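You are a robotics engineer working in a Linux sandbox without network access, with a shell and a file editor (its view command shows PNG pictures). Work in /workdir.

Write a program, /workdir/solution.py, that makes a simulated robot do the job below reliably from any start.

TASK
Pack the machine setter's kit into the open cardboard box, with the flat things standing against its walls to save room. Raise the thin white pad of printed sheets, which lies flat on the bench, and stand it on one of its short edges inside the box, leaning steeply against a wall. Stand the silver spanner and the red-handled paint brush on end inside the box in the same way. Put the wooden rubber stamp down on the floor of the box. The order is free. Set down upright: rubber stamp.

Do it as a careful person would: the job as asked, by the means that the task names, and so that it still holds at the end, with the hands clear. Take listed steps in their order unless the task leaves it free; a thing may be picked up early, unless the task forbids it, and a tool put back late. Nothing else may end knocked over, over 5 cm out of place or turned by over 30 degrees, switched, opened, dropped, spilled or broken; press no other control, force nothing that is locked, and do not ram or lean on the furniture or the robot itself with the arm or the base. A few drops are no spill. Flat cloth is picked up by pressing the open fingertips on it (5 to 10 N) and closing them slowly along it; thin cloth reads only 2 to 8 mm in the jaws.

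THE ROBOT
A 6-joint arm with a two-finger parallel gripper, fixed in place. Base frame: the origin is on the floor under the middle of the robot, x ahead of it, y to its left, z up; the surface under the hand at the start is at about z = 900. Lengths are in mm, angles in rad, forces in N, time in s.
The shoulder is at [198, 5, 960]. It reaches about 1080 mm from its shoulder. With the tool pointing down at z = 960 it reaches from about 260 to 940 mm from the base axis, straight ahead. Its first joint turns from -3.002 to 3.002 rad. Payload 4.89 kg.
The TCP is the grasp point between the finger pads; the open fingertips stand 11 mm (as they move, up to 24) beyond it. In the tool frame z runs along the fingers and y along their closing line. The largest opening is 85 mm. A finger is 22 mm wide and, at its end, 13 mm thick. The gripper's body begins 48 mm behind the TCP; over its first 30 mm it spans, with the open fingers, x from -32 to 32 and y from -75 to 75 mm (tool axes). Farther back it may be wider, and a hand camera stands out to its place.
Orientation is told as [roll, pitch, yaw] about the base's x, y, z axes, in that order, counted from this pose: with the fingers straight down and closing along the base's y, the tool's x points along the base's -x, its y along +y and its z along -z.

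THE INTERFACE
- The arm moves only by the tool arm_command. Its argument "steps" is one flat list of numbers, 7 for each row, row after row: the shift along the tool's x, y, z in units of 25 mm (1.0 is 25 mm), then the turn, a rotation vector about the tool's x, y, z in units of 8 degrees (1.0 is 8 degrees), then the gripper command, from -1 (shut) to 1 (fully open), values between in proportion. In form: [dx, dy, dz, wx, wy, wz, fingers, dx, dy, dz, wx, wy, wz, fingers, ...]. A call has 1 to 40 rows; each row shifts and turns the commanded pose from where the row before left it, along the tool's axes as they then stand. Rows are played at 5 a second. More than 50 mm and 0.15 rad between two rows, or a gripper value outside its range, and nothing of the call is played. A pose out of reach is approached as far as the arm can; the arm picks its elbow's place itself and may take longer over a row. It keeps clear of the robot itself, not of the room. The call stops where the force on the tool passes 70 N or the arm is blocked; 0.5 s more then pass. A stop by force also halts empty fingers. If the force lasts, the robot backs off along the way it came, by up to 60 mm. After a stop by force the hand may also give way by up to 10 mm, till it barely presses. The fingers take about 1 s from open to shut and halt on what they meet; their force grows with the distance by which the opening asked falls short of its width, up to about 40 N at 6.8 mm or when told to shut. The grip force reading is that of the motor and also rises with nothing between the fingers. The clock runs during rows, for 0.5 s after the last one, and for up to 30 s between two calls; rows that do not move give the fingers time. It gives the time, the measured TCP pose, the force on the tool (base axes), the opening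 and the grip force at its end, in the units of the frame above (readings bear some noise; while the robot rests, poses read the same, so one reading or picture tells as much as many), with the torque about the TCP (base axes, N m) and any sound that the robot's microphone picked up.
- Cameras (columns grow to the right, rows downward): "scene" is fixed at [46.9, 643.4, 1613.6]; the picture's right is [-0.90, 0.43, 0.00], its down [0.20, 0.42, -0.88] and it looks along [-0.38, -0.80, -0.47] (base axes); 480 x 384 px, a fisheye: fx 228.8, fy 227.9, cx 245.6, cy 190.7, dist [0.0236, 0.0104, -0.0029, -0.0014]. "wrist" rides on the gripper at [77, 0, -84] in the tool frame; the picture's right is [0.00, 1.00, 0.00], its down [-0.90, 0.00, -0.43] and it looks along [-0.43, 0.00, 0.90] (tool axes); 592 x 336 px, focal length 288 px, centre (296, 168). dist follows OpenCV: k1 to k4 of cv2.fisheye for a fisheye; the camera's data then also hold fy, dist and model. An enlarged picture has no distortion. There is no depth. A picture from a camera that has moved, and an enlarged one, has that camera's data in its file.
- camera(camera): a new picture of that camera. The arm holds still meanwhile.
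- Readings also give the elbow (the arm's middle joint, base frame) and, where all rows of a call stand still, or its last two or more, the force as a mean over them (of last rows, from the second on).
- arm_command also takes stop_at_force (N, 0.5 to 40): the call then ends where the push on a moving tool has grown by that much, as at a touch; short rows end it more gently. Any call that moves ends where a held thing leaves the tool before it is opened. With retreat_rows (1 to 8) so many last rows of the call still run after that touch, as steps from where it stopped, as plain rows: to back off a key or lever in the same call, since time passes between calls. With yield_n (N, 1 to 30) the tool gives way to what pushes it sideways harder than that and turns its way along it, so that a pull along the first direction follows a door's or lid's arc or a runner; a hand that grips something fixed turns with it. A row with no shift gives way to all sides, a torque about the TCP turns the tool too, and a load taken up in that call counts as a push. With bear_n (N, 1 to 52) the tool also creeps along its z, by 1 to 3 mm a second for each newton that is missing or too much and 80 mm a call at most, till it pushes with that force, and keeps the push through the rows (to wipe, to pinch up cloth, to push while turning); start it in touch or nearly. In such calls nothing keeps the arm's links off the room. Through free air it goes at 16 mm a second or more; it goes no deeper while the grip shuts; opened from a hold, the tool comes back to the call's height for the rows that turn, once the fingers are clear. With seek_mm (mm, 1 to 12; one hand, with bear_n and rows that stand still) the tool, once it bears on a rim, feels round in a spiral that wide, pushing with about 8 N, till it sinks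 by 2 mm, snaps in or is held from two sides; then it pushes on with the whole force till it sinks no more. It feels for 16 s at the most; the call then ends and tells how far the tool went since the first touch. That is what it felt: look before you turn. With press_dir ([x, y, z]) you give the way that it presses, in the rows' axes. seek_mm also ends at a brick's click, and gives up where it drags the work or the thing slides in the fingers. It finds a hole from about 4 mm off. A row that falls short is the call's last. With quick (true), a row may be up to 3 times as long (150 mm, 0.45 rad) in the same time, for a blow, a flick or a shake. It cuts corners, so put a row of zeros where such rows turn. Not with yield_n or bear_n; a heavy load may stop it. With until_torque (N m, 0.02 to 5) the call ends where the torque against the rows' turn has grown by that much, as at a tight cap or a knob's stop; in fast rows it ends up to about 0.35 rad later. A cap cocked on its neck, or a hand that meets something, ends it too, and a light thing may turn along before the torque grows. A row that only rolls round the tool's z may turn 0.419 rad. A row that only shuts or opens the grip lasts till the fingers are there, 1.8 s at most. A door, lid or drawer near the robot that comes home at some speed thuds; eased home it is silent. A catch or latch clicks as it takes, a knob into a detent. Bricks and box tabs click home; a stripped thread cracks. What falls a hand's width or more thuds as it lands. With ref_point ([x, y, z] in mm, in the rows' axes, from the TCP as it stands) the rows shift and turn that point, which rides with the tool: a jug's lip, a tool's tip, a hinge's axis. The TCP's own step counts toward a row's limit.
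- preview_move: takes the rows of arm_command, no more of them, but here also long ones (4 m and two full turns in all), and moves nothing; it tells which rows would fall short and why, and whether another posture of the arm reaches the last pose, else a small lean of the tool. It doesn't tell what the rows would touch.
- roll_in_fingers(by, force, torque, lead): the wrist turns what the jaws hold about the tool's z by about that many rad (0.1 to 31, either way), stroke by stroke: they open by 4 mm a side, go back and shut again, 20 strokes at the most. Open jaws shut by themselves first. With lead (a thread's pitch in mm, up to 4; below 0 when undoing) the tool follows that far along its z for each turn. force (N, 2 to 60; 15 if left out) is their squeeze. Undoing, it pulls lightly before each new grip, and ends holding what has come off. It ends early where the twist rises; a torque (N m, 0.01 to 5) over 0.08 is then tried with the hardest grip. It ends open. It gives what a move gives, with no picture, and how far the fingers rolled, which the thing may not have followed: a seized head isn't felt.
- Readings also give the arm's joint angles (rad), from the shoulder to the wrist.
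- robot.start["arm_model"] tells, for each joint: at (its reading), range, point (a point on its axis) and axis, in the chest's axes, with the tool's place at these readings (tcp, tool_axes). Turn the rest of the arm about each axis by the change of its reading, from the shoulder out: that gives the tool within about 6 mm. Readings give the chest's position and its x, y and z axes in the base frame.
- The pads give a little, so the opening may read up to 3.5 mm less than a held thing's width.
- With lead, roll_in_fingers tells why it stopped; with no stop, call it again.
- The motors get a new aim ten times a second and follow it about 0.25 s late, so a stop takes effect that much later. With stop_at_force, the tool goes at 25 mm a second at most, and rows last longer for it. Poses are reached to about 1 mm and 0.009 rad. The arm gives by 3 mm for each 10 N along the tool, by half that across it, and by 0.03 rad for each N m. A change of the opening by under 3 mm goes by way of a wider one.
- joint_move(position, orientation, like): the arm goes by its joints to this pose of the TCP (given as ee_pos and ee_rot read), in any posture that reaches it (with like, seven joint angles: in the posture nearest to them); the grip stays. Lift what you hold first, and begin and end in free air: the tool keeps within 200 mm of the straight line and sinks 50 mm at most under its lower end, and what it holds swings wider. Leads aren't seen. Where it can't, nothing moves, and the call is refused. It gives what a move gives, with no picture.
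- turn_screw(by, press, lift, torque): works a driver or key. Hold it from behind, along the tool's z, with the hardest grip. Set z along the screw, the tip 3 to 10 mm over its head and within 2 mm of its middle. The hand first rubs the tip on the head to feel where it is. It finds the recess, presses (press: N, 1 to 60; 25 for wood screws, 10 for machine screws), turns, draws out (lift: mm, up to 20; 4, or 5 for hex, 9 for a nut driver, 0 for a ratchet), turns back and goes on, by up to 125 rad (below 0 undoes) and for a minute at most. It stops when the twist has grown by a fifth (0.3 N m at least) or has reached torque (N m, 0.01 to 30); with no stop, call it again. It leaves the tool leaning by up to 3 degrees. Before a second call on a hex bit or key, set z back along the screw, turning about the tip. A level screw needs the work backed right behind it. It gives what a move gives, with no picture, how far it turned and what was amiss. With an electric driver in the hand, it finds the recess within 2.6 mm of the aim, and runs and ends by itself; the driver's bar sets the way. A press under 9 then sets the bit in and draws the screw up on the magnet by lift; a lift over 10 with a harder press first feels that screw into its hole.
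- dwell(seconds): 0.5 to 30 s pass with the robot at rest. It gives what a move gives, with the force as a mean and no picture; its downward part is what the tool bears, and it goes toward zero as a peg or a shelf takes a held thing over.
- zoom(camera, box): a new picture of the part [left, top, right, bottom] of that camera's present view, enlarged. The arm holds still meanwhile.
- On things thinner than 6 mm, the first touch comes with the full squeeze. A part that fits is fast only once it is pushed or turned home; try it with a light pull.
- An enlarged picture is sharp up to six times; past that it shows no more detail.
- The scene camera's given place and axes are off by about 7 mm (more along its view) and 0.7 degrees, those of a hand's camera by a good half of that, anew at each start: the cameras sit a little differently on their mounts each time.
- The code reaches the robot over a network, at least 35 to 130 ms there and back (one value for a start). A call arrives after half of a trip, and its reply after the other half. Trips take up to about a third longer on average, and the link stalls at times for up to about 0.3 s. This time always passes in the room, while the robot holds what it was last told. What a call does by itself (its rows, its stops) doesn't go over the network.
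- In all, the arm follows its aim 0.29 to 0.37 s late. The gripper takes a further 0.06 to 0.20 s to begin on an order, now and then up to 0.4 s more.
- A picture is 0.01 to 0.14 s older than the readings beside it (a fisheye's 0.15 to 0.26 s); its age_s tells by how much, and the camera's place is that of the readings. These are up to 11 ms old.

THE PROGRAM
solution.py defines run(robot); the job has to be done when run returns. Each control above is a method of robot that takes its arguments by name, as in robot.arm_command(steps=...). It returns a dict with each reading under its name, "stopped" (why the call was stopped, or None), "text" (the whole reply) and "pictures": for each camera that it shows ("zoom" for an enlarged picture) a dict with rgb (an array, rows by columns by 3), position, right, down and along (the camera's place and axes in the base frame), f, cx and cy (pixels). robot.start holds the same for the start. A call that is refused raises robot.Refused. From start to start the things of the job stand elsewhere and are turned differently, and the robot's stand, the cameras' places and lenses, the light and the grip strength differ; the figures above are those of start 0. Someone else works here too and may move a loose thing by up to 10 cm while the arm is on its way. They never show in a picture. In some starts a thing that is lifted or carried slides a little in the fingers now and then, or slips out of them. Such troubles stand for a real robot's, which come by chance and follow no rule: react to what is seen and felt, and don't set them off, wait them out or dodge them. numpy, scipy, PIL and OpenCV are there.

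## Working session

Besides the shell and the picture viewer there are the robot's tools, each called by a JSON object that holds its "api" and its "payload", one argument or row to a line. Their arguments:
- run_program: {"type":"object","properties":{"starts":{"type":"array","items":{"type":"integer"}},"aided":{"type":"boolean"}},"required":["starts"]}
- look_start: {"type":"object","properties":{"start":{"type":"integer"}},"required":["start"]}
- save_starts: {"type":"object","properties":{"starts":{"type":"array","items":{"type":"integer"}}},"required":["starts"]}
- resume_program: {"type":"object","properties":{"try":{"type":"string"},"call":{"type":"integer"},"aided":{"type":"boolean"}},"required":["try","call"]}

Start 0 reads:
t: 0.0
ee_pos: [212.3, -518.8, 1318.2]
ee_rot: [0.0, 0.0, 0.0]
ft_force: [-0.2, -1.0, 0.0]
moment: [0.0, 0.01, 0.01]
grip_width: 85.2
gripper_force: 0.1
joint angles: [-1.536, 0.182, 0.0, 0.906, 1.087, 1.571, -1.536]
elbow: [67.7, -75.4, 1379.5]
chest position: [0.1, 0.1, 959.9]
chest axes: [[1.0, 0.0002, 0.0], [-0.0002, 1.0, 0.0], [0.0, 0.0, 1.0]]
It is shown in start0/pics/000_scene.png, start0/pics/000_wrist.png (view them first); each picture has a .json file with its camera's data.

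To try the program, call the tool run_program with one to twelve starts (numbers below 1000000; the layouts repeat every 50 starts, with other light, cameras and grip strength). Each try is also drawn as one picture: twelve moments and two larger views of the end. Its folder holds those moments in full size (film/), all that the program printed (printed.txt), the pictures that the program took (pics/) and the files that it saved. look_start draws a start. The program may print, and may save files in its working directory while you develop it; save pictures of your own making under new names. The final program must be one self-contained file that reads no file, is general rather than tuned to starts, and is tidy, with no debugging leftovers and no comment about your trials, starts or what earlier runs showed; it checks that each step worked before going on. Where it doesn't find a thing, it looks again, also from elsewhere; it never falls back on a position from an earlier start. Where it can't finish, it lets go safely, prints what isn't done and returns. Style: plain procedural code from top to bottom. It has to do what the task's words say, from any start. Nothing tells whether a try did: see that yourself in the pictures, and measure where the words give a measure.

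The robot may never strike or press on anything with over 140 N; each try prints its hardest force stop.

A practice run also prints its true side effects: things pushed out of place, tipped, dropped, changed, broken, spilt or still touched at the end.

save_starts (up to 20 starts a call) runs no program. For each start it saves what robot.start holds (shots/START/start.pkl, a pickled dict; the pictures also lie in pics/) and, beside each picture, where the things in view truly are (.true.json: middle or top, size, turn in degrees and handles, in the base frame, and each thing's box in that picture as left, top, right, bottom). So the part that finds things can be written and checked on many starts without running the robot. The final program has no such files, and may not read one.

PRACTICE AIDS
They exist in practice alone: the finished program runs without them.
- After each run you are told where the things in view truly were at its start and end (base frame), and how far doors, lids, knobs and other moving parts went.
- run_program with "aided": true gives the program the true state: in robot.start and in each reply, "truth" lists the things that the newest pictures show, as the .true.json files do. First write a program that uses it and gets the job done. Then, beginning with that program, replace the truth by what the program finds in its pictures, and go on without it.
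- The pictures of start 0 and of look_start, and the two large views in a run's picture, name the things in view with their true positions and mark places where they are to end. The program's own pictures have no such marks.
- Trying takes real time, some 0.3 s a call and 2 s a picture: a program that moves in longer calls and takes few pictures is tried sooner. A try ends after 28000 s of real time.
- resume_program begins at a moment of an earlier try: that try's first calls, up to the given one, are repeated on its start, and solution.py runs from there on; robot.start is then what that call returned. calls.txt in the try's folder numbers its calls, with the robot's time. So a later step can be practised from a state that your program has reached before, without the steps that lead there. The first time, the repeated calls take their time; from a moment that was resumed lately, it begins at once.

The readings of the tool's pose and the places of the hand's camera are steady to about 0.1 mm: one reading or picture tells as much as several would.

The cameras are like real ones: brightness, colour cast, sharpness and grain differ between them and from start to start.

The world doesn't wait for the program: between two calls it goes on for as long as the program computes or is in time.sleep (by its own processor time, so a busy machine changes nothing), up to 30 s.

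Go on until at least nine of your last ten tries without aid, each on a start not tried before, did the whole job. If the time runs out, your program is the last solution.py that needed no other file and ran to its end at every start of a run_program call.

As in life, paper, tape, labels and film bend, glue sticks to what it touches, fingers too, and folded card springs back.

```bash
cd /workdir; ls -laR . | head -50; cat start0/pics/*.json; nproc; free -g; python3 -c "import numpy, scipy, cv2, PIL, sys; print(sys.version, numpy.__version__, scipy.__version__, cv2.__version__)"; pip list 2>/dev/null
```

```text
.:
total 16
drwxr-xr-x  4 agent agent 4096 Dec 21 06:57 .
drwxr-xr-x 22 root  root  4096 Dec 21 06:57 ..
drwxr-xr-x  2 agent agent 4096 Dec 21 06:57 pics
drwxr-xr-x  3 agent agent 4096 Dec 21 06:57 start0

./pics:
total 8
drwxr-xr-x 2 agent agent 4096 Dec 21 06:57 .
drwxr-xr-x 4 agent agent 4096 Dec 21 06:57 ..

./start0:
total 12
drwxr-xr-x 3 agent agent 4096 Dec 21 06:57 .
drwxr-xr-x 4 agent agent 4096 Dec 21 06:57 ..
drwxr-xr-x 2 agent agent 4096 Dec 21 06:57 pics

./start0/pics:
total 536
drwxr-xr-x 2 agent agent   4096 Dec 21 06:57 .
drwxr-xr-x 3 agent agent   4096 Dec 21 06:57 ..
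-rw-r--r-- 1 agent agent    270 Jan  1  1970 000_scene.json
-rw-r--r-- 1 agent agent 249179 Jan  1  1970 000_scene.png
-rw-r--r-- 1 agent agent    195 Jan  1  1970 000_wrist.json
-rw-r--r-- 1 agent agent 279423 Jan  1  1970 000_wrist.png
{"position": [46.9, 643.4, 1613.6], "right": [-0.9035, 0.4286, 0.0], "down": [0.2002, 0.422, -0.8842], "along": [-0.379, -0.7989, -0.4671], "f": 228.8, "cx": 245.6, "cy": 190.7, "fy": 227.9, "dist": [0.0236, 0.0104, -0.0029, -0.0014], "model": "fisheye", "age_s": 0.236}{"position": [135.1, -519.9, 1403.7], "right": [-0.0015, 1.0, -0.0003], "down": [0.9025, 0.0014, 0.4308], "along": [0.4308, 0.0004, -0.9025], "f": 288.2, "cx": 296.0, "cy": 168.0, "age_s": 0.053}2
               total        used        free      shared  buff/cache   available
Mem:               3           0           3           0           0           3
Swap:              0           0           0
3.13.15 (main, Aug  5 2026, 12:25:43) [GCC 15.3.0] 2.3.5 1.16.1 4.12.0
```

View /workdir/start0/pics/000_scene.png

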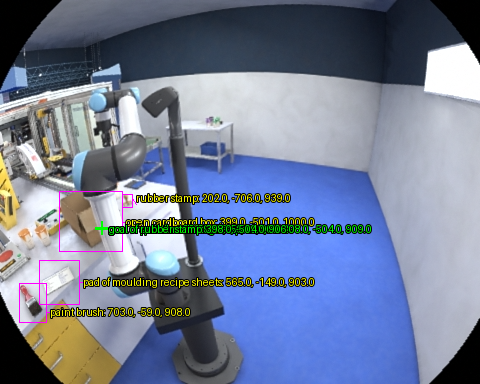

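View /workdir/start0/pics/000_wrist.png

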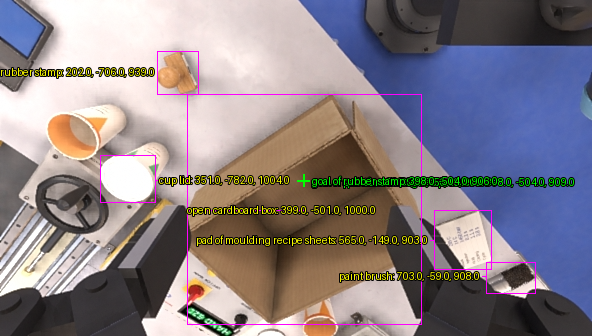

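{"api": "save_starts", "payload": {
  "starts": [0,1,2,3,4,5,6,7,8,9,10,11,12,13,14,15,16,17,18,19]
}}

```text
shots/0: start.pkl, pics/000_scene.true.json, pics/000_wrist.true.json
shots/1: start.pkl, pics/000_scene.true.json, pics/000_wrist.true.json
shots/2: start.pkl, pics/000_scene.true.json, pics/000_wrist.true.json
shots/3: start.pkl, pics/000_scene.true.json, pics/000_wrist.true.json
shots/4: start.pkl, pics/000_scene.true.json, pics/000_wrist.true.json
shots/5: start.pkl, pics/000_scene.true.json, pics/000_wrist.true.json
shots/6: start.pkl, pics/000_scene.true.json, pics/000_wrist.true.json
shots/7: start.pkl, pics/000_scene.true.json, pics/000_wrist.true.json
shots/8: start.pkl, pics/000_scene.true.json, pics/000_wrist.true.json
shots/9: start.pkl, pics/000_scene.true.json, pics/000_wrist.true.json
shots/10: start.pkl, pics/000_scene.true.json, pics/000_wrist.true.json
shots/11: start.pkl, pics/000_scene.true.json, pics/000_wrist.true.json
shots/12: start.pkl, pics/000_scene.true.json, pics/000_wrist.true.json
shots/13: start.pkl, pics/000_scene.true.json, pics/000_wrist.true.json
shots/14: start.pkl, pics/000_scene.true.json, pics/000_wrist.true.json
shots/15: start.pkl, pics/000_scene.true.json, pics/000_wrist.true.json
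shots/16: start.pkl, pics/000_scene.true.json, pics/000_wrist.true.json
shots/17: start.pkl, pics/000_scene.true.json, pics/000_wrist.true.json
shots/18: start.pkl, pics/000_scene.true.json, pics/000_wrist.true.json
shots/19: start.pkl, pics/000_scene.true.json, pics/000_wrist.true.json
```

{"api": "look_start", "payload": {
  "start": 1
}}

```text
t: 0.0
ee_pos: [289.3, 258.6, 1347.4]
ee_rot: [0.0, 0.0, 0.0]
ft_force: [0.1, -1.3, 0.5]
moment: [0.01, -0.03, 0.03]
grip_width: 85.5
gripper_force: 0.1
joint angles: [0.447, -0.255, 0.0, 1.236, 0.981, 1.571, 0.447]
elbow: [-37.8, -38.9, 1372.8]
chest position: [0.1, -0.2, 959.8]
chest axes: [[1.0, -0.0002, 0.0], [0.0002, 1.0, 0.0], [0.0, 0.0, 1.0]]
pictures: runs/002_start1/pics/000_scene.png, runs/002_start1/pics/000_wrist.png
```

```bash
cd /workdir; cat shots/0/pics/000_scene.true.json; echo; cat shots/0/pics/000_wrist.true.json; echo; python3 -c "
import pickle
d=pickle.load(open('shots/0/start.pkl','rb'))
for k,v in d.items():
    if k=='pictures':
        for c,p in v.items(): print(c,{a:(b if a!='rgb' else b.shape) for a,b in p.items()})
    else: print(k,v)
"
```

```text
{"time_s": 0.0, "things": [{"name": "pad of moulding recipe sheets", "centre": [565.0, -149.0, 903.0], "size": [148.0, 105.0, 6.0], "yaw": -154.0, "tilt": 0, "foot_top_z": [900.0, 906.0], "box": [39, 260, 79, 304]}, {"name": "open cardboard box", "centre": [399.0, -501.0, 1000.0], "size": [308.0, 247.0, 200.0], "yaw": 125.0, "tilt": 0, "foot_top_z": [900.0, 1100.0], "box": [59, 191, 122, 251]}, {"name": "paint brush", "centre": [703.0, -59.0, 908.0], "size": [220.0, 51.0, 17.0], "yaw": 128.0, "tilt": 0, "foot_top_z": [900.0, 917.0], "handles": [[743.0, -110.0, 908.0]], "box": [19, 283, 46, 322]}, {"name": "rubber stamp", "centre": [202.0, -706.0,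 939.0], "size": [62.0, 32.0, 78.0], "yaw": -163.0, "tilt": 0, "foot_top_z": [900.0, 978.0], "handles": [[202.0, -706.0, 961.0]], "box": [122, 194, 132, 207]}, {"name": "carton", "top": [398.0, -504.0, 906.0], "size": [261.0, 201.0], "yaw": 125.0}, {"name": "cup lid", "centre": [351.0, -782.0, 1004.0], "size": [81.0, 81.0, 9.0], "yaw": -130.0, "tilt": 0, "foot_top_z": [999.0, 1008.0]}]}
{"time_s": 0.0, "things": [{"name": "pad of moulding recipe sheets", "centre": [565.0, -149.0, 903.0], "size": [148.0, 105.0, 6.0], "yaw": -154.0, "tilt": 0, "foot_top_z": [900.0, 906.0], "box": [434, 210, 491, 269]}, {"name": "open cardboard box", "centre": [399.0, -501.0, 1000.0], "size": [308.0, 247.0, 200.0], "yaw": 125.0, "tilt": 0, "foot_top_z": [900.0, 1100.0], "box": [187, 94, 421, 324]}, {"name": "paint brush", "centre": [703.0, -59.0, 908.0], "size": [220.0, 51.0, 17.0], "yaw": 128.0, "tilt": 0, "foot_top_z": [900.0, 917.0], "handles": [[743.0, -110.0, 908.0]], "box": [486, 262, 535, 293]}, {"name": "rubber stamp", "centre": [202.0, -706.0, 939.0], "size": [62.0, 32.0, 78.0], "yaw": -163.0, "tilt": 0, "foot_top_z": [900.0, 978.0], "handles": [[202.0, -706.0, 961.0]], "box": [157, 51, 198, 94]}, {"name": "carton", "top": [398.0, -504.0, 906.0], "size": [261.0, 201.0], "yaw": 125.0}, {"name": "cup lid", "centre": [351.0, -782.0, 1004.0], "size": [81.0, 81.0, 9.0], "yaw": -130.0, "tilt": 0, "foot_top_z": [999.0, 1008.0], "box": [100, 155, 155, 202]}]}
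stopped None
text t: 0.0
ee_pos: [212.3, -518.8, 1318.2]
ee_rot: [0.0, 0.0, 0.0]
ft_force: [-0.2, -1.0, 0.0]
moment: [0.0, 0.01, 0.01]
grip_width: 85.2
gripper_force: 0.1
joint angles: [-1.536, 0.182, 0.0, 0.906, 1.087, 1.571, -1.536]
elbow: [67.7, -75.4, 1379.5]
chest position: [0.1, 0.1, 959.9]
chest axes: [[1.0, 0.0002, 0.0], [-0.0002, 1.0, 0.0], [0.0, 0.0, 1.0]]
t 0.0
ee_pos [212.3, -518.8, 1318.2]
ee_rot [0.0, 0.0, 0.0]
ft_force [-0.2, -1.0, 0.0]
moment [0.0, 0.01, 0.01]
grip_width 85.2
gripper_force 0.1
joint angles [-1.536, 0.182, 0.0, 0.906, 1.087, 1.571, -1.536]
elbow [67.7, -75.4, 1379.5]
chest position [0.1, 0.1, 959.9]
chest axes [[1.0, 0.0002, 0.0], [-0.0002, 1.0, 0.0], [0.0, 0.0, 1.0]]
scene {'position': array([  46.9,  643.4, 1613.6]), 'right': array([-0.9035,  0.4286,  0.    ]), 'down': array([ 0.2002,  0.422 , -0.8842]), 'along': array([-0.379 , -0.7989, -0.4671]), 'f': 228.8, 'cx': 245.6, 'cy': 190.7, 'fy': 227.9, 'dist': array([ 0.0236,  0.0104, -0.0029, -0.0014]), 'model': 'fisheye', 'age_s': 0.236, 'rgb': (384, 480, 3)}
wrist {'position': array([ 135.1, -519.9, 1403.7]), 'right': array([-1.5e-03,  1.0e+00, -3.0e-04]), 'down': array([0.9025, 0.0014, 0.4308]), 'along': array([ 4.308e-01,  4.000e-04, -9.025e-01]), 'f': 288.2, 'cx': 296.0, 'cy': 168.0, 'age_s': 0.053, 'rgb': (336, 592, 3)}
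arm_model {'at': [-1.53606, 0.18134, 0.0, 0.90583, 1.08734, 1.5708, -1.53624], 'range': [[-2.96706, 2.96706], [-1.65806, 1.95477], [0.0, 0.0], [0.03491, 2.86234], [-1.15192, 4.76475], [-2.96706, 2.96706], [-3.05433, 3.05433]], 'point': [[60.0, 0.0, 0.0], [197.9, 4.8, 0.0], [197.9, 4.8, 0.0], [69.7, -76.4, 418.0], [81.7, -423.2, 600.3], [208.7, -418.8, 600.3], [212.1, -518.7, 500.3]], 'axis': [[0.0, 0.0, 1.0], [0.9994, 0.0348, 0.0], [0.0, 0.0, 0.0], [0.9994, 0.0348, 0.0], [-0.9994, -0.0348, 0.0], [-0.0348, 0.9994, -0.0001], [0.0, -0.0001, -1.0]], 'slides': [False, False, False, False, False, False, False], 'tcp': [212.1, -518.7, 358.3], 'tool_axes': [[-1.0, -0.0002, 0.0], [-0.0002, 1.0, -0.0001], [0.0, -0.0001, -1.0]]}
```

View /workdir/runs/002_start1/pics/000_scene.png

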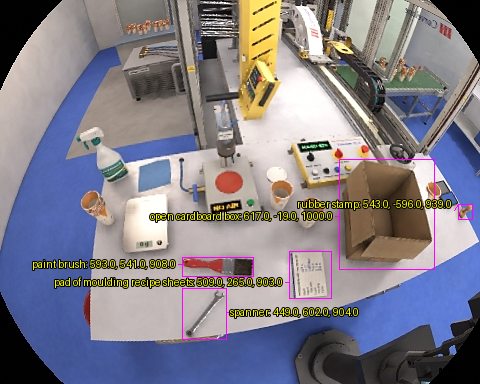

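View /workdir/runs/002_start1/pics/000_wrist.png

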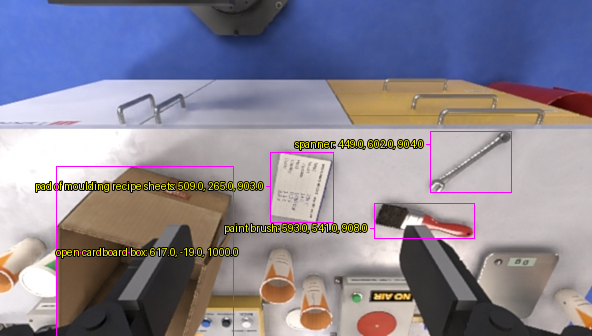

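{"api": "save_starts", "payload": {
  "starts": [20,21,22,23,24,25,26,27,28,29,30,31,32,33,34,35,36,37,38,39]
}}

```text
shots/20: start.pkl, pics/000_scene.true.json, pics/000_wrist.true.json
shots/21: start.pkl, pics/000_scene.true.json, pics/000_wrist.true.json
shots/22: start.pkl, pics/000_scene.true.json, pics/000_wrist.true.json
shots/23: start.pkl, pics/000_scene.true.json, pics/000_wrist.true.json
shots/24: start.pkl, pics/000_scene.true.json, pics/000_wrist.true.json
shots/25: start.pkl, pics/000_scene.true.json, pics/000_wrist.true.json
shots/26: start.pkl, pics/000_scene.true.json, pics/000_wrist.true.json
shots/27: start.pkl, pics/000_scene.true.json, pics/000_wrist.true.json
shots/28: start.pkl, pics/000_scene.true.json, pics/000_wrist.true.json
shots/29: start.pkl, pics/000_scene.true.json, pics/000_wrist.true.json
shots/30: start.pkl, pics/000_scene.true.json, pics/000_wrist.true.json
shots/31: start.pkl, pics/000_scene.true.json, pics/000_wrist.true.json
shots/32: start.pkl, pics/000_scene.true.json, pics/000_wrist.true.json
shots/33: start.pkl, pics/000_scene.true.json, pics/000_wrist.true.json
shots/34: start.pkl, pics/000_scene.true.json, pics/000_wrist.true.json
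shots/35: start.pkl, pics/000_scene.true.json, pics/000_wrist.true.json
shots/36: start.pkl, pics/000_scene.true.json, pics/000_wrist.true.json
shots/37: start.pkl, pics/000_scene.true.json, pics/000_wrist.true.json
shots/38: start.pkl, pics/000_scene.true.json, pics/000_wrist.true.json
shots/39: start.pkl, pics/000_scene.true.json, pics/000_wrist.true.json
```

```bash
cd /workdir; mkdir -p dev; cat > dev/sheet.py <<'E'
import pickle, json, sys, numpy as np, cv2, glob, os
def sheet(starts, out):
    rows=[]
    for s in starts:
        d=pickle.load(open(f'shots/{s}/start.pkl','rb'))
        a=d['pictures']['scene']['rgb']; b=d['pictures']['wrist']['rgb']
        H=384
        A=np.zeros((H,480+592,3),np.uint8)
        A[:min(H,a.shape[0]),:min(480,a.shape[1])]=a[:H,:480]; A[:b.shape[0],480:480+b.shape[1]]=b
        cv2.putText(A,str(s),(490,375),0,1,(255,255,0),2)
        rows.append(A)
    im=np.vstack([np.hstack(rows[i:i+2]) for i in range(0,len(rows),2)])
    cv2.imwrite(out,im[...,::-1])
sheet(range(0,8),'dev/s0.png'); sheet(range(8,16),'dev/s1.png')
for s in range(40):
    if not os.path.exists(f'shots/{s}'): continue
    d=pickle.load(open(f'shots/{s}/start.pkl','rb'))
    th={}
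    for c in ['scene','wrist']:
        for t in json.load(open(f'shots/{s}/pics/000_{c}.true.json'))['things']:
            th[t['name']]=t
    print(s,'ee',d['ee_pos'],d['ee_rot'],'cam',d['pictures']['scene']['position'], d['pictures']['scene']['rgb'].shape, d['pictures']['wrist']['rgb'].shape, d['pictures']['wrist']['f'], d['chest position'])
    for n,t in th.items():
        print('    ',n[:14],t.get('centre',t.get('top')),t['size'],t['yaw'])
E
python3 dev/sheet.py | head -150
```

```text
0 ee [212.3, -518.8, 1318.2] [0.0, 0.0, 0.0] cam [  46.9  643.4 1613.6] (384, 480, 3) (336, 592, 3) 288.2 [0.1, 0.1, 959.9]
     pad of mouldin [565.0, -149.0, 903.0] [148.0, 105.0, 6.0] -154.0
     open cardboard [399.0, -501.0, 1000.0] [308.0, 247.0, 200.0] 125.0
     paint brush [703.0, -59.0, 908.0] [220.0, 51.0, 17.0] 128.0
     rubber stamp [202.0, -706.0, 939.0] [62.0, 32.0, 78.0] -163.0
     carton [398.0, -504.0, 906.0] [261.0, 201.0] 125.0
     cup lid [351.0, -782.0, 1004.0] [81.0, 81.0, 9.0] -130.0
1 ee [289.3, 258.6, 1347.4] [0.0, 0.0, 0.0] cam [ 404.5  499.2 1610.7] (384, 480, 3) (336, 592, 3) 288.2 [0.1, -0.2, 959.8]
     pad of mouldin [509.0, 265.0, 903.0] [148.0, 105.0, 6.0] -11.0
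     open cardboard [617.0, -19.0, 1000.0] [308.0, 247.0, 200.0] 160.0
     spanner [449.0, 602.0, 904.0] [174.0, 30.0, 9.0] -45.0
     paint brush [593.0, 541.0, 908.0] [220.0, 51.0, 17.0] -104.0
     rubber stamp [543.0, -596.0, 939.0] [62.0, 32.0, 78.0] -71.0
2 ee [387.5, -21.4, 1337.1] [0.0, 0.0, 0.0] cam [  55.3  649.2 1451.4] (384, 480, 3) (336, 592, 3) 288.2 [0.2, -0.0, 960.1]
     pad of mouldin [432.0, 195.0, 903.0] [148.0, 105.0, 6.0] 62.0
     open cardboard [542.0, -59.0, 1000.0] [308.0, 247.0, 200.0] -165.0
     spanner [424.0, 726.0, 904.0] [174.0, 30.0, 9.0] 62.0
     paint brush [630.0, 607.0, 908.0] [220.0, 51.0, 17.0] 10.0
     rubber stamp [528.0, -596.0, 939.0] [62.0, 32.0, 78.0] -150.0
     carton [545.0, -61.0, 906.0] [261.0, 201.0] -165.0
3 ee [266.6, -281.9, 1346.5] [0.0, 0.0, 0.0] cam [ 404.7  496.  1452.1] (384, 480, 3) (336, 592, 3) 288.2 [-0.1, 0.1, 960.1]
     pad of mouldin [572.0, -300.0, 903.0] [148.0, 105.0, 6.0] 26.0
     open cardboard [450.0, -531.0, 1000.0] [308.0, 247.0, 200.0] 121.0
     spanner [988.0, 198.0, 904.0] [174.0, 30.0, 9.0] 89.0
     paint brush [880.0, -90.0, 908.0] [220.0, 51.0, 17.0] -41.0
     rubber stamp [67.0, -803.0, 939.0] [62.0, 32.0, 78.0] 179.0
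     carton [448.0, -534.0, 906.0] [261.0, 201.0] 121.0
4 ee [355.8, -154.9, 1290.9] [0.0, 0.0, 0.0] cam [  57.4 -497.8 1454.9] (384, 480, 3) (336, 592, 3) 288.2 [-0.1, 0.1, 960.0]
     pad of mouldin [509.0, 373.0, 903.0] [148.0, 105.0, 6.0] 136.0
     open cardboard [535.0, 26.0, 1000.0] [308.0, 247.0, 200.0] 83.0
     spanner [419.0, 673.0, 904.0] [174.0, 30.0, 9.0] 93.0
     paint brush [653.0, 590.0, 908.0] [220.0, 51.0, 17.0] -6.0
     rubber stamp [498.0, -537.0, 939.0] [62.0, 32.0, 78.0] 17.0
     carton [532.0, 24.0, 906.0] [261.0, 201.0] 83.0
5 ee [381.5, -71.2, 1342.3] [0.0, 0.0, 0.0] cam [ 223.   647.2 1450.4] (384, 480, 3) (336, 592, 3) 288.2 [0.1, -0.0, 960.0]
     pad of mouldin [393.0, 352.0, 903.0] [148.0, 105.0, 6.0] 12.0
     open cardboard [460.0, -73.0, 1000.0] [308.0, 247.0, 200.0] -166.0
     spanner [415.0, 782.0, 904.0] [174.0, 30.0, 9.0] 42.0
     paint brush [594.0, 400.0, 908.0] [220.0, 51.0, 17.0] -44.0
     rubber stamp [360.0, -635.0, 939.0] [62.0, 32.0, 78.0] 132.0
     carton [463.0, -75.0, 906.0] [261.0, 201.0] -166.0
6 ee [436.3, 149.0, 1290.9] [0.0, 0.0, 0.0] cam [ 221.8  492.1 1616.9] (384, 480, 3) (336, 592, 3) 288.2 [0.0, 0.1, 959.9]
     pad of mouldin [555.0, -111.0, 903.0] [148.0, 105.0, 6.0] 90.0
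     open cardboard [320.0, -383.0, 1000.0] [308.0, 247.0, 200.0] 132.0
     spanner [985.0, 280.0, 904.0] [174.0, 30.0, 9.0] 107.0
     paint brush [731.0, 84.0, 908.0] [220.0, 51.0, 17.0] 163.0
     rubber stamp [25.0, -760.0, 939.0] [62.0, 32.0, 78.0] 23.0
7 ee [373.0, -293.4, 1291.2] [-0.002, -0.002, 0.0] cam [  51.1 -651.5 1609.6] (384, 480, 3) (336, 592, 3) 288.2 [-0.0, -0.0, 959.9]
     pad of mouldin [480.0, -272.0, 903.0] [148.0, 105.0, 6.0] 112.0
     open cardboard [369.0, -515.0, 1000.0] [308.0, 247.0, 200.0] -45.0
     spanner [950.0, 134.0, 904.0] [174.0, 30.0, 9.0] 51.0
     paint brush [680.0, -16.0, 908.0] [220.0, 51.0, 17.0] -135.0
     rubber stamp [61.0, -810.0, 939.0] [62.0, 32.0, 78.0] 29.0
     carton [370.0, -511.0, 906.0] [261.0, 201.0] -45.0
8 ee [230.8, 311.9, 1290.6] [0.002, 0.0, 0.0] cam [  51.5 -495.6 1450.8] (384, 480, 3) (336, 592, 3) 288.2 [-0.2, 0.0, 959.9]
     pad of mouldin [460.0, 155.0, 903.0] [148.0, 105.0, 6.0] 46.0
     open cardboard [535.0, -108.0, 1000.0] [308.0, 247.0, 200.0] 18.0
     spanner [414.0, 664.0, 904.0] [174.0, 30.0, 9.0] -178.0
     paint brush [419.0, 385.0, 908.0] [220.0, 51.0, 17.0] 12.0
     rubber stamp [392.0, -562.0, 939.0] [62.0, 32.0, 78.0] 112.0
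9 ee [55.1, 384.1, 1358.6] [0.0, 0.0, 0.0] cam [ 397.3 -494.4 1452.3] (384, 480, 3) (336, 592, 3) 288.2 [0.0, 0.1, 960.1]
     pad of mouldin [285.0, 594.0, 903.0] [148.0, 105.0, 6.0] 84.0
     open cardboard [548.0, 421.0, 1000.0] [308.0, 247.0, 200.0] 59.0
     spanner [90.0, 912.0, 904.0] [174.0, 30.0, 9.0] -136.0
     paint brush [-19.0, 792.0, 908.0] [220.0, 51.0, 17.0] -42.0
     rubber stamp [1006.0, 288.0, 939.0] [62.0, 32.0, 78.0] 139.0
10 ee [387.8, -4.1, 1326.7] [0.0, 0.0, 0.0] cam [  52.9 -498.8 1609.9] (384, 480, 3) (336, 592, 3) 288.2 [0.2, -0.1, 960.0]
     pad of mouldin [441.0, 452.0, 903.0] [148.0, 105.0, 6.0] 105.0
     open cardboard [543.0, -3.0, 1000.0] [308.0, 247.0, 200.0] 0.0
     spanner [495.0, 773.0, 904.0] [174.0, 30.0, 9.0] -67.0
     paint brush [658.0, 489.0, 908.0] [220.0, 51.0, 17.0] -66.0
     rubber stamp [447.0, -474.0, 939.0] [62.0, 32.0, 78.0] -120.0
     carton [541.0, 0.0, 906.0] [261.0, 201.0] 0.0
11 ee [199.7, -523.7, 1291.0] [0.0, 0.0, 0.0] cam [  52.7 -501.8 1450. ] (384, 480, 3) (336, 592, 3) 288.2 [-0.0, -0.0, 959.9]
     pad of mouldin [563.0, -213.0, 903.0] [148.0, 105.0, 6.0] -97.0
     open cardboard [491.0, -516.0, 1000.0] [308.0, 247.0, 200.0] 49.0
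     spanner [861.0, 45.0, 904.0] [174.0, 30.0, 9.0] -32.0
     paint brush [842.0, -98.0, 908.0] [220.0, 51.0, 17.0] -55.0
     rubber stamp [161.0, -753.0, 939.0] [62.0, 32.0, 78.0] 166.0
     cup lid [398.0, -759.0, 1004.0] [81.0, 81.0, 9.0] -130.0
12 ee [375.1, 98.9, 1346.4] [0.0, 0.0, 0.0] cam [  53.4  643.3 1454.4] (384, 480, 3) (336, 592, 3) 288.2 [-0.1, -0.1, 959.9]
     pad of mouldin [467.0, 181.0, 903.0] [148.0, 105.0, 6.0] 132.0
     open cardboard [549.0, -129.0, 1000.0] [308.0, 247.0, 200.0] -10.0
     spanner [455.0, 765.0, 904.0] [174.0, 30.0, 9.0] -63.0
     paint brush [589.0, 398.0, 908.0] [220.0, 51.0, 17.0] -160.0
     rubber stamp [386.0, -607.0, 939.0] [62.0, 32.0, 78.0] -54.0
     carton [547.0, -126.0, 906.0] [261.0, 201.0] -10.0
13 ee [363.2, 136.6, 1326.3] [0.0, 0.0, 0.0] cam [  56.7  648.4 1453.2] (384, 480, 3) (336, 592, 3) 288.2 [0.1, 0.0, 960.0]
     pad of mouldin [505.0, 292.0, 903.0] [148.0, 105.0, 6.0] -41.0
     open cardboard [603.0, -16.0, 1000.0] [308.0, 247.0, 200.0] -12.0
     spanner [468.0, 648.0, 904.0] [174.0, 30.0, 9.0] -31.0
     paint brush [524.0, 477.0, 908.0] [220.0, 51.0, 17.0] 178.0
     rubber stamp [479.0, -523.0, 939.0] [62.0, 32.0, 78.0] 55.0
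     carton [602.0, -13.0, 906.0] [261.0, 201.0] -12.0
14 ee [322.8, -297.7, 1315.5] [0.0, 0.0, 0.0] cam [ 406.5  495.4 1455.8] (384, 480, 3) (336, 592, 3) 288.2 [-0.0, -0.0, 959.9]
     pad of mouldin [614.0, -49.0, 903.0] [148.0, 105.0, 6.0] 124.0
     open cardboard [325.0, -378.0, 1000.0] [308.0, 247.0, 200.0] -139.0
     spanner [874.0, 270.0, 904.0] [174.0, 30.0, 9.0] 81.0
     paint brush [759.0, 76.0, 908.0] [220.0, 51.0, 17.0] -57.0
     carton [329.0, -378.0, 906.0] [261.0, 201.0] -139.0
15 ee [387.3, -22.0, 1342.6] [0.0, 0.0, 0.0] cam [ 397.9  643.  1614. ] (384, 480, 3) (336, 592, 3) 288.2 [-0.2, -0.1, 960.0]
     pad of mouldin [667.0, -117.0, 903.0] [148.0, 105.0, 6.0] -14.0
     open cardboard [451.0, -413.0, 1000.0] [308.0, 247.0, 200.0] -44.0
     spanner [946.0, 132.0, 904.0] [174.0, 30.0, 9.0] -146.0
     paint brush [653.0, 112.0, 908.0] [220.0, 51.0, 17.0] -127.0
     rubber stamp [-3.0, -627.0, 939.0] [62.0, 32.0, 78.0] 19.0
16 ee [440.1, -11.7, 1291.2] [0.0, 0.0, 0.0] cam [  57.3 -496.3 1614.1] (384, 480, 3) (336, 592, 3) 288.2 [-0.1, -0.0, 960.0]
     pad of mouldin [444.0, -175.0, 903.0] [148.0, 105.0, 6.0] 133.0
     open cardboard [380.0, -456.0, 1000.0] [308.0, 247.0, 200.0] 133.0
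     spanner [866.0, 138.0, 904.0] [174.0, 30.0, 9.0] 98.0
     paint brush [684.0, -66.0, 908.0] [220.0, 51.0, 17.0] 167.0
     carton [379.0, -460.0, 906.0] [261.0, 201.0] 133.0
17 ee [425.6, -163.7, 1290.8] [0.0, 0.0, 0.0] cam [ 404.6  496.2 1611.9] (384, 480, 3) (336, 592, 3) 288.2 [0.1, 0.1, 960.0]
     pad of mouldin [521.0, -27.0, 903.0] [148.0, 105.0, 6.0] 133.0
     open cardboard [253.0, -406.0, 1000.0] [308.0, 247.0, 200.0] -44.0
     spanner [879.0, 231.0, 904.0] [174.0, 30.0, 9.0] 77.0
     paint brush [773.0, -104.0, 908.0] [220.0, 51.0, 17.0] -27.0
     rubber stamp [122.0, -957.0, 939.0] [62.0, 32.0, 78.0] 142.0
     plastic cup [516.0, -346.0, 953.0] [71.0, 71.0, 105.0] -150.0
     cracked cup [633.0, -350.0, 953.0] [71.0, 71.0, 105.0] -130.0
18 ee [386.8, -32.2, 1339.9] [0.0, 0.0, 0.0] cam [ 402.6 -498.5 1449.9] (384, 480, 3) (336, 592, 3) 288.2 [0.1, 0.1, 960.1]
     pad of mouldin [469.0, 267.0, 903.0] [148.0, 105.0, 6.0] 1.0
     open cardboard [578.0, -161.0, 1000.0] [308.0, 247.0, 200.0] 176.0
     spanner [543.0, 731.0, 904.0] [174.0, 30.0, 9.0] -173.0
     paint brush [509.0, 547.0, 908.0] [220.0, 51.0, 17.0] 21.0
     rubber stamp [445.0, -497.0, 939.0] [62.0, 32.0, 78.0] -86.0
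     carton [580.0, -164.0, 906.0] [261.0, 201.0] 176.0
19 ee [366.3, -127.7, 1291.0] [0.0, 0.0, 0.0] cam [ 217.6  493.5 1613.2] (384, 480, 3) (336, 592, 3) 288.2 [0.0, -0.2, 960.1]
     pad of mouldin [533.0, -180.0, 903.0] [148.0, 105.0, 6.0] 174.0
     open cardboard [381.0, -468.0, 1000.0] [308.0, 247.0, 200.0] -59.0
     spanner [984.0, 153.0, 904.0] [174.0, 30.0, 9.0] -97.0
     paint brush [741.0, -11.0, 908.0] [220.0, 51.0, 17.0] -20.0
     rubber stamp [37.0, -684.0, 939.0] [62.0, 32.0, 78.0] 43.0
20 ee [408.8, -191.9, 1290.7] [0.0, 0.0, 0.0] cam [ 225.4 -502.4 1611.9] (384, 480, 3) (336, 592, 3) 288.2 [-0.1, 0.0, 960.1]
     pad of mouldin [602.0, -134.0, 903.0] [148.0, 105.0, 6.0] -171.0
     open cardboard [408.0, -382.0, 1000.0] [308.0, 247.0, 200.0] -39.0
     spanner [1017.0, 166.0, 904.0] [174.0, 30.0, 9.0] 86.0
     paint brush [861.0, -62.0, 908.0] [220.0, 51.0, 17.0] -163.0
     rubber stamp [287.0, -617.0, 939.0] [62.0, 32.0, 78.0] 46.0
     carton [408.0, -378.0, 906.0] [261.0, 201.0] -39.0
21 ee [378.3, -86.5, 1291.0] [0.0, 0.0, 0.0] cam [ 222.1 -645.1 1611.4] (384, 480, 3) (336, 592, 3) 288.2 [0.1, 0.0, 960.1]
     pad of mouldin [582.0, -139.0, 903.0] [148.0, 105.0, 6.0] 118.0
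     open cardboard [451.0, -568.0, 1000.0] [308.0, 247.0, 200.0] -42.0
     spanner [874.0, -15.0, 904.0] [174.0, 30.0, 9.0] -144.0
     paint brush [751.0, -97.0, 908.0] [220.0, 51.0, 17.0] -45.0
     rubber stamp [105.0, -856.0, 939.0] [62.0, 32.0, 78.0] -129.0
     carton [451.0, -564.0, 906.0] [261.0, 201.0] -42.0
22 ee [249.1, -297.8, 1394.0] [0.0, 0.0, 0.0] cam [ 224.6 -500.3 1610.7] (384, 480, 3) (336, 592, 3) 288.2 [-0.2, -0.0, 960.0]
     pad of mouldin [555.0, -49.0, 903.0] [148.0, 105.0, 6.0] -1.0
     open cardboard [328.0, -353.0, 1000.0] [308.0, 247.0, 200.0] 148.0Exception ignored on flushing sys.stdout:
BrokenPipeError: [Errno 32] Broken pipe
```

View /workdir/dev/s0.png

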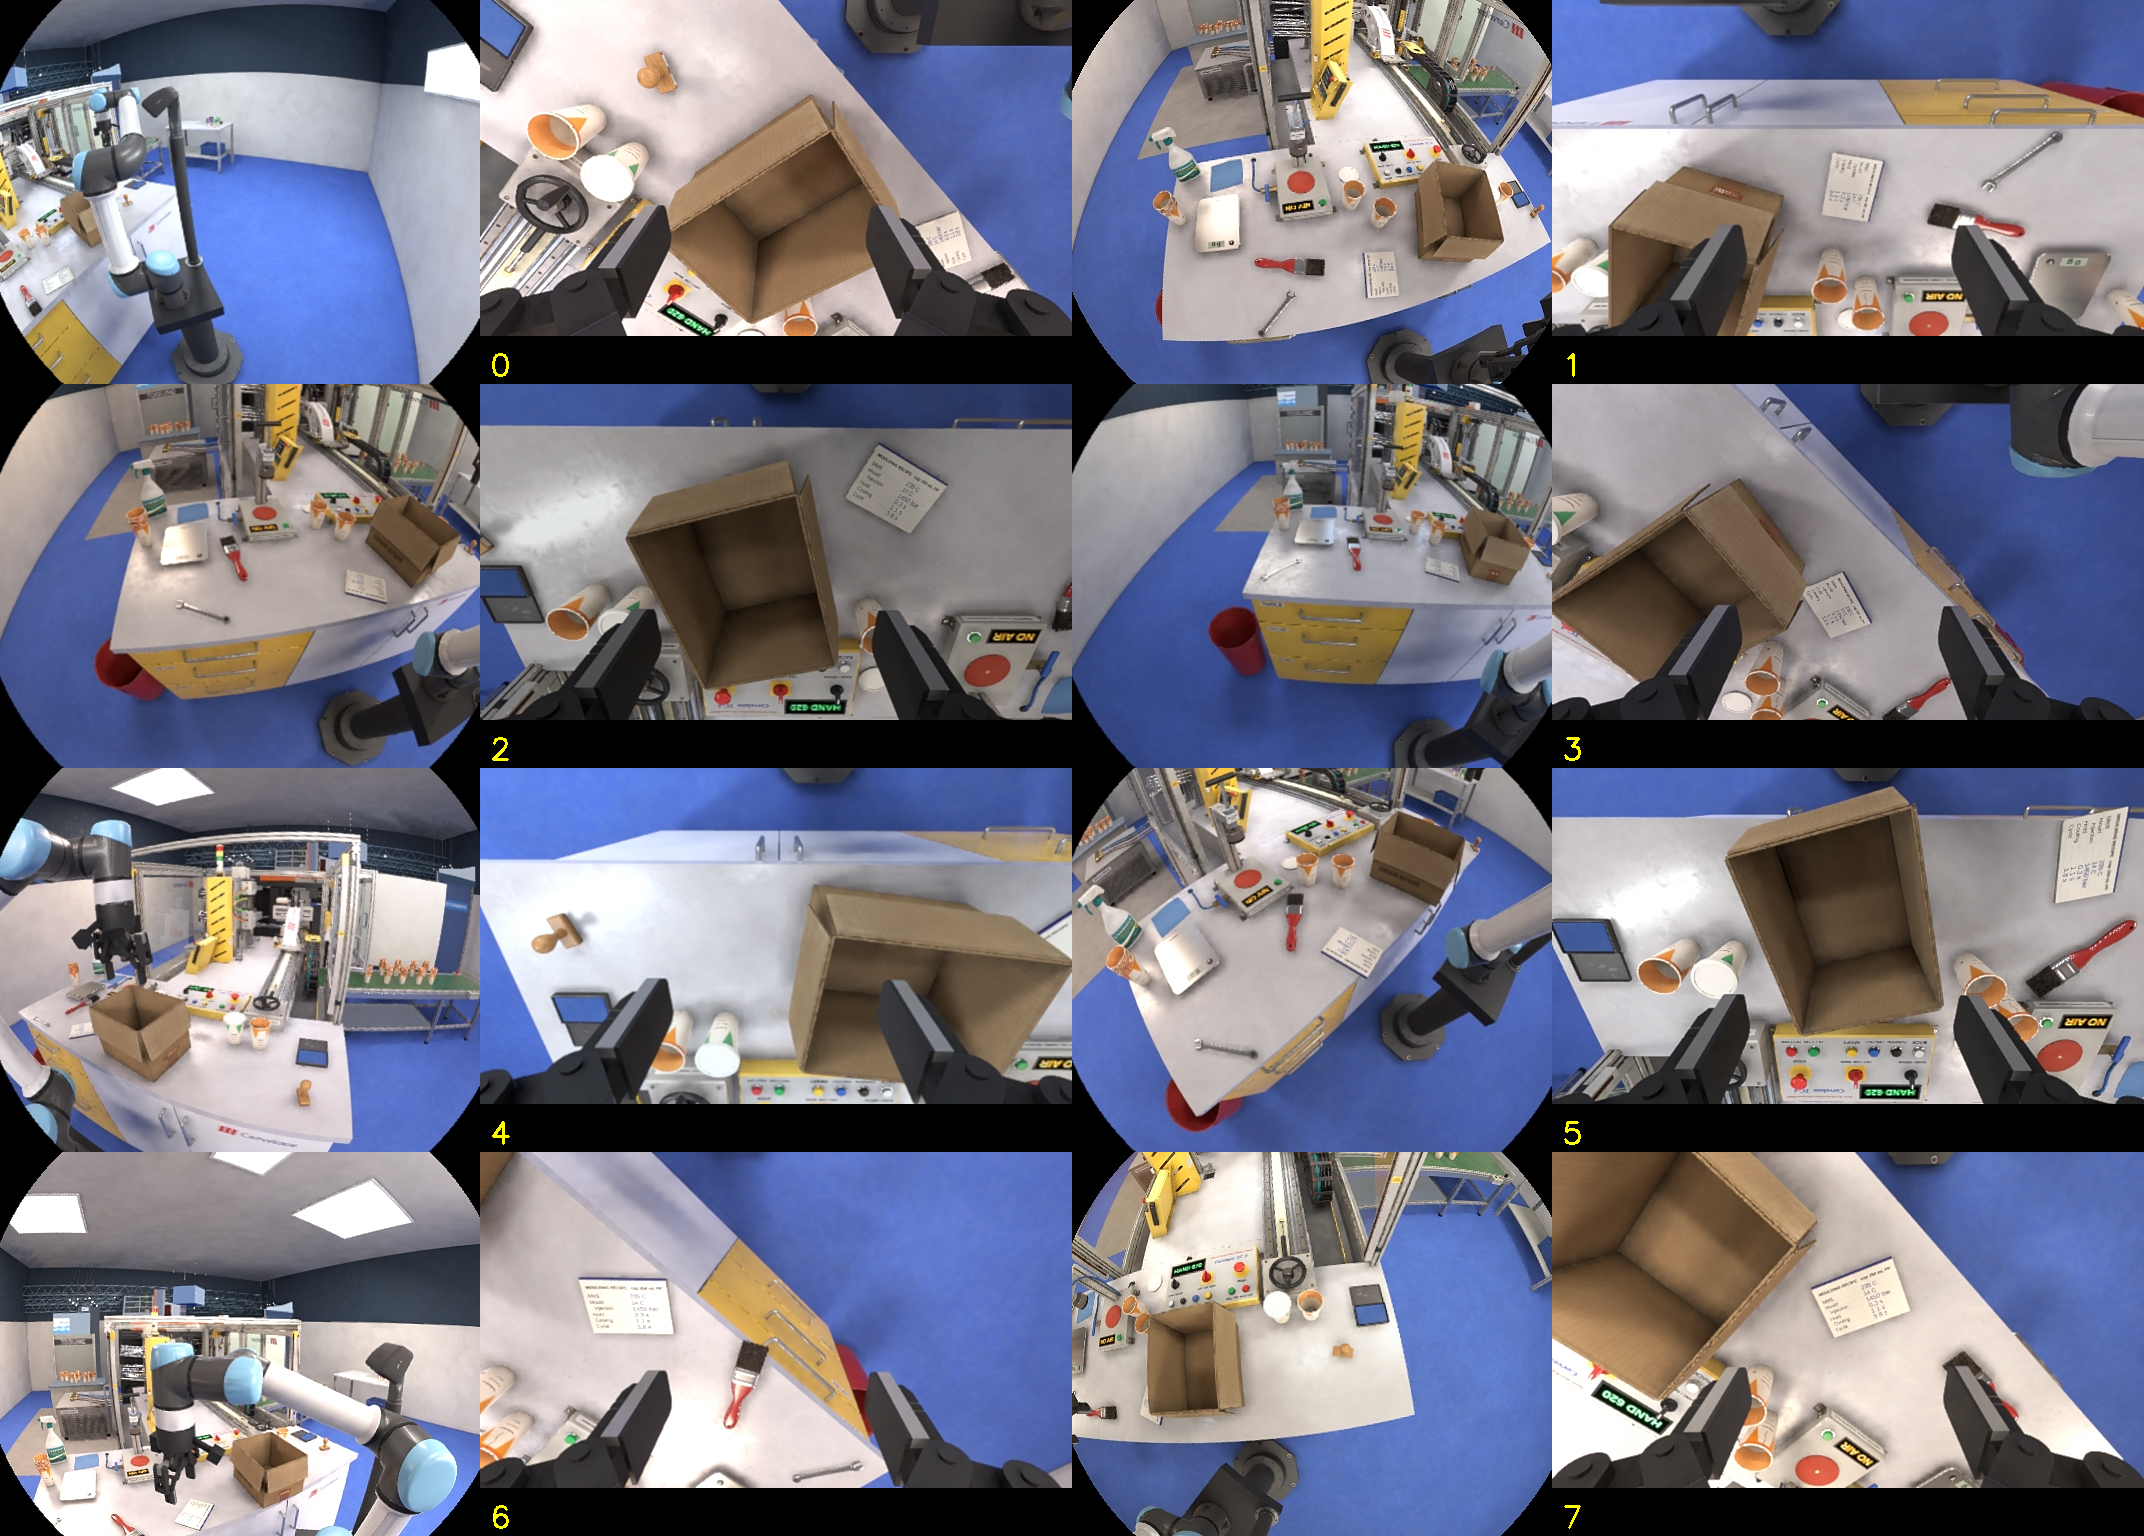

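View /workdir/dev/s1.png

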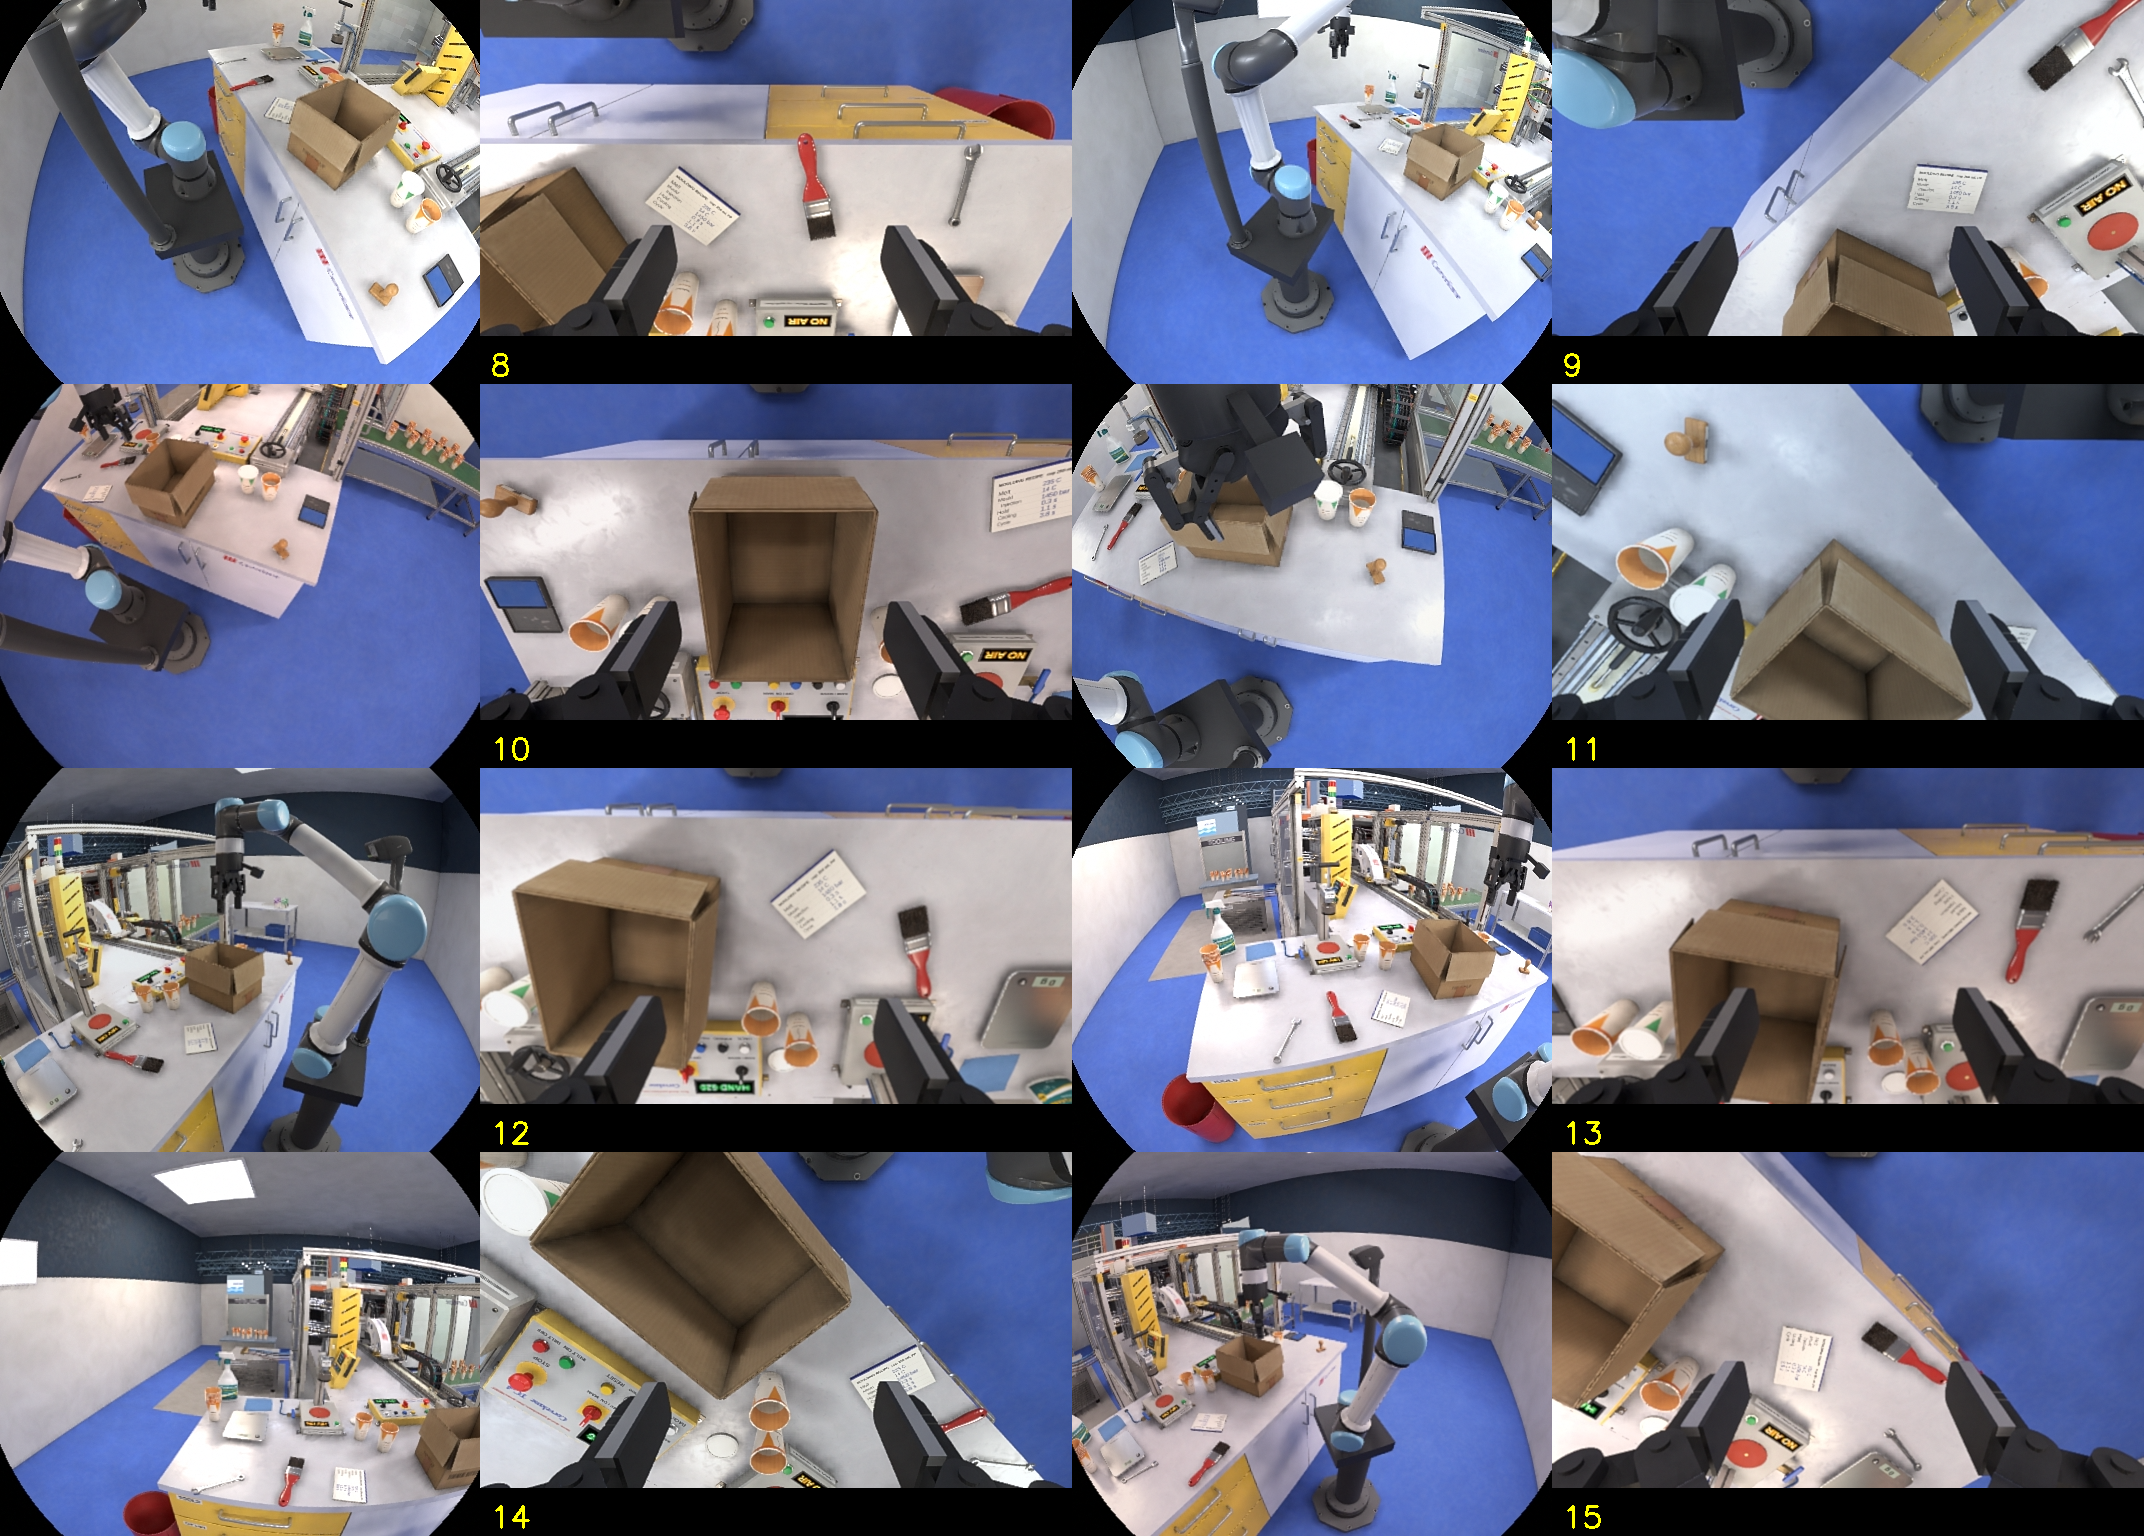

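{"api": "save_starts", "payload": {
  "starts": [40,41,42,43,44,45,46,47,48,49]
}}

```text
shots/40: start.pkl, pics/000_scene.true.json, pics/000_wrist.true.json
shots/41: start.pkl, pics/000_scene.true.json, pics/000_wrist.true.json
shots/42: start.pkl, pics/000_scene.true.json, pics/000_wrist.true.json
shots/43: start.pkl, pics/000_scene.true.json, pics/000_wrist.true.json
shots/44: start.pkl, pics/000_scene.true.json, pics/000_wrist.true.json
shots/45: start.pkl, pics/000_scene.true.json, pics/000_wrist.true.json
shots/46: start.pkl, pics/000_scene.true.json, pics/000_wrist.true.json
shots/47: start.pkl, pics/000_scene.true.json, pics/000_wrist.true.json
shots/48: start.pkl, pics/000_scene.true.json, pics/000_wrist.true.json
shots/49: start.pkl, pics/000_scene.true.json, pics/000_wrist.true.json
```

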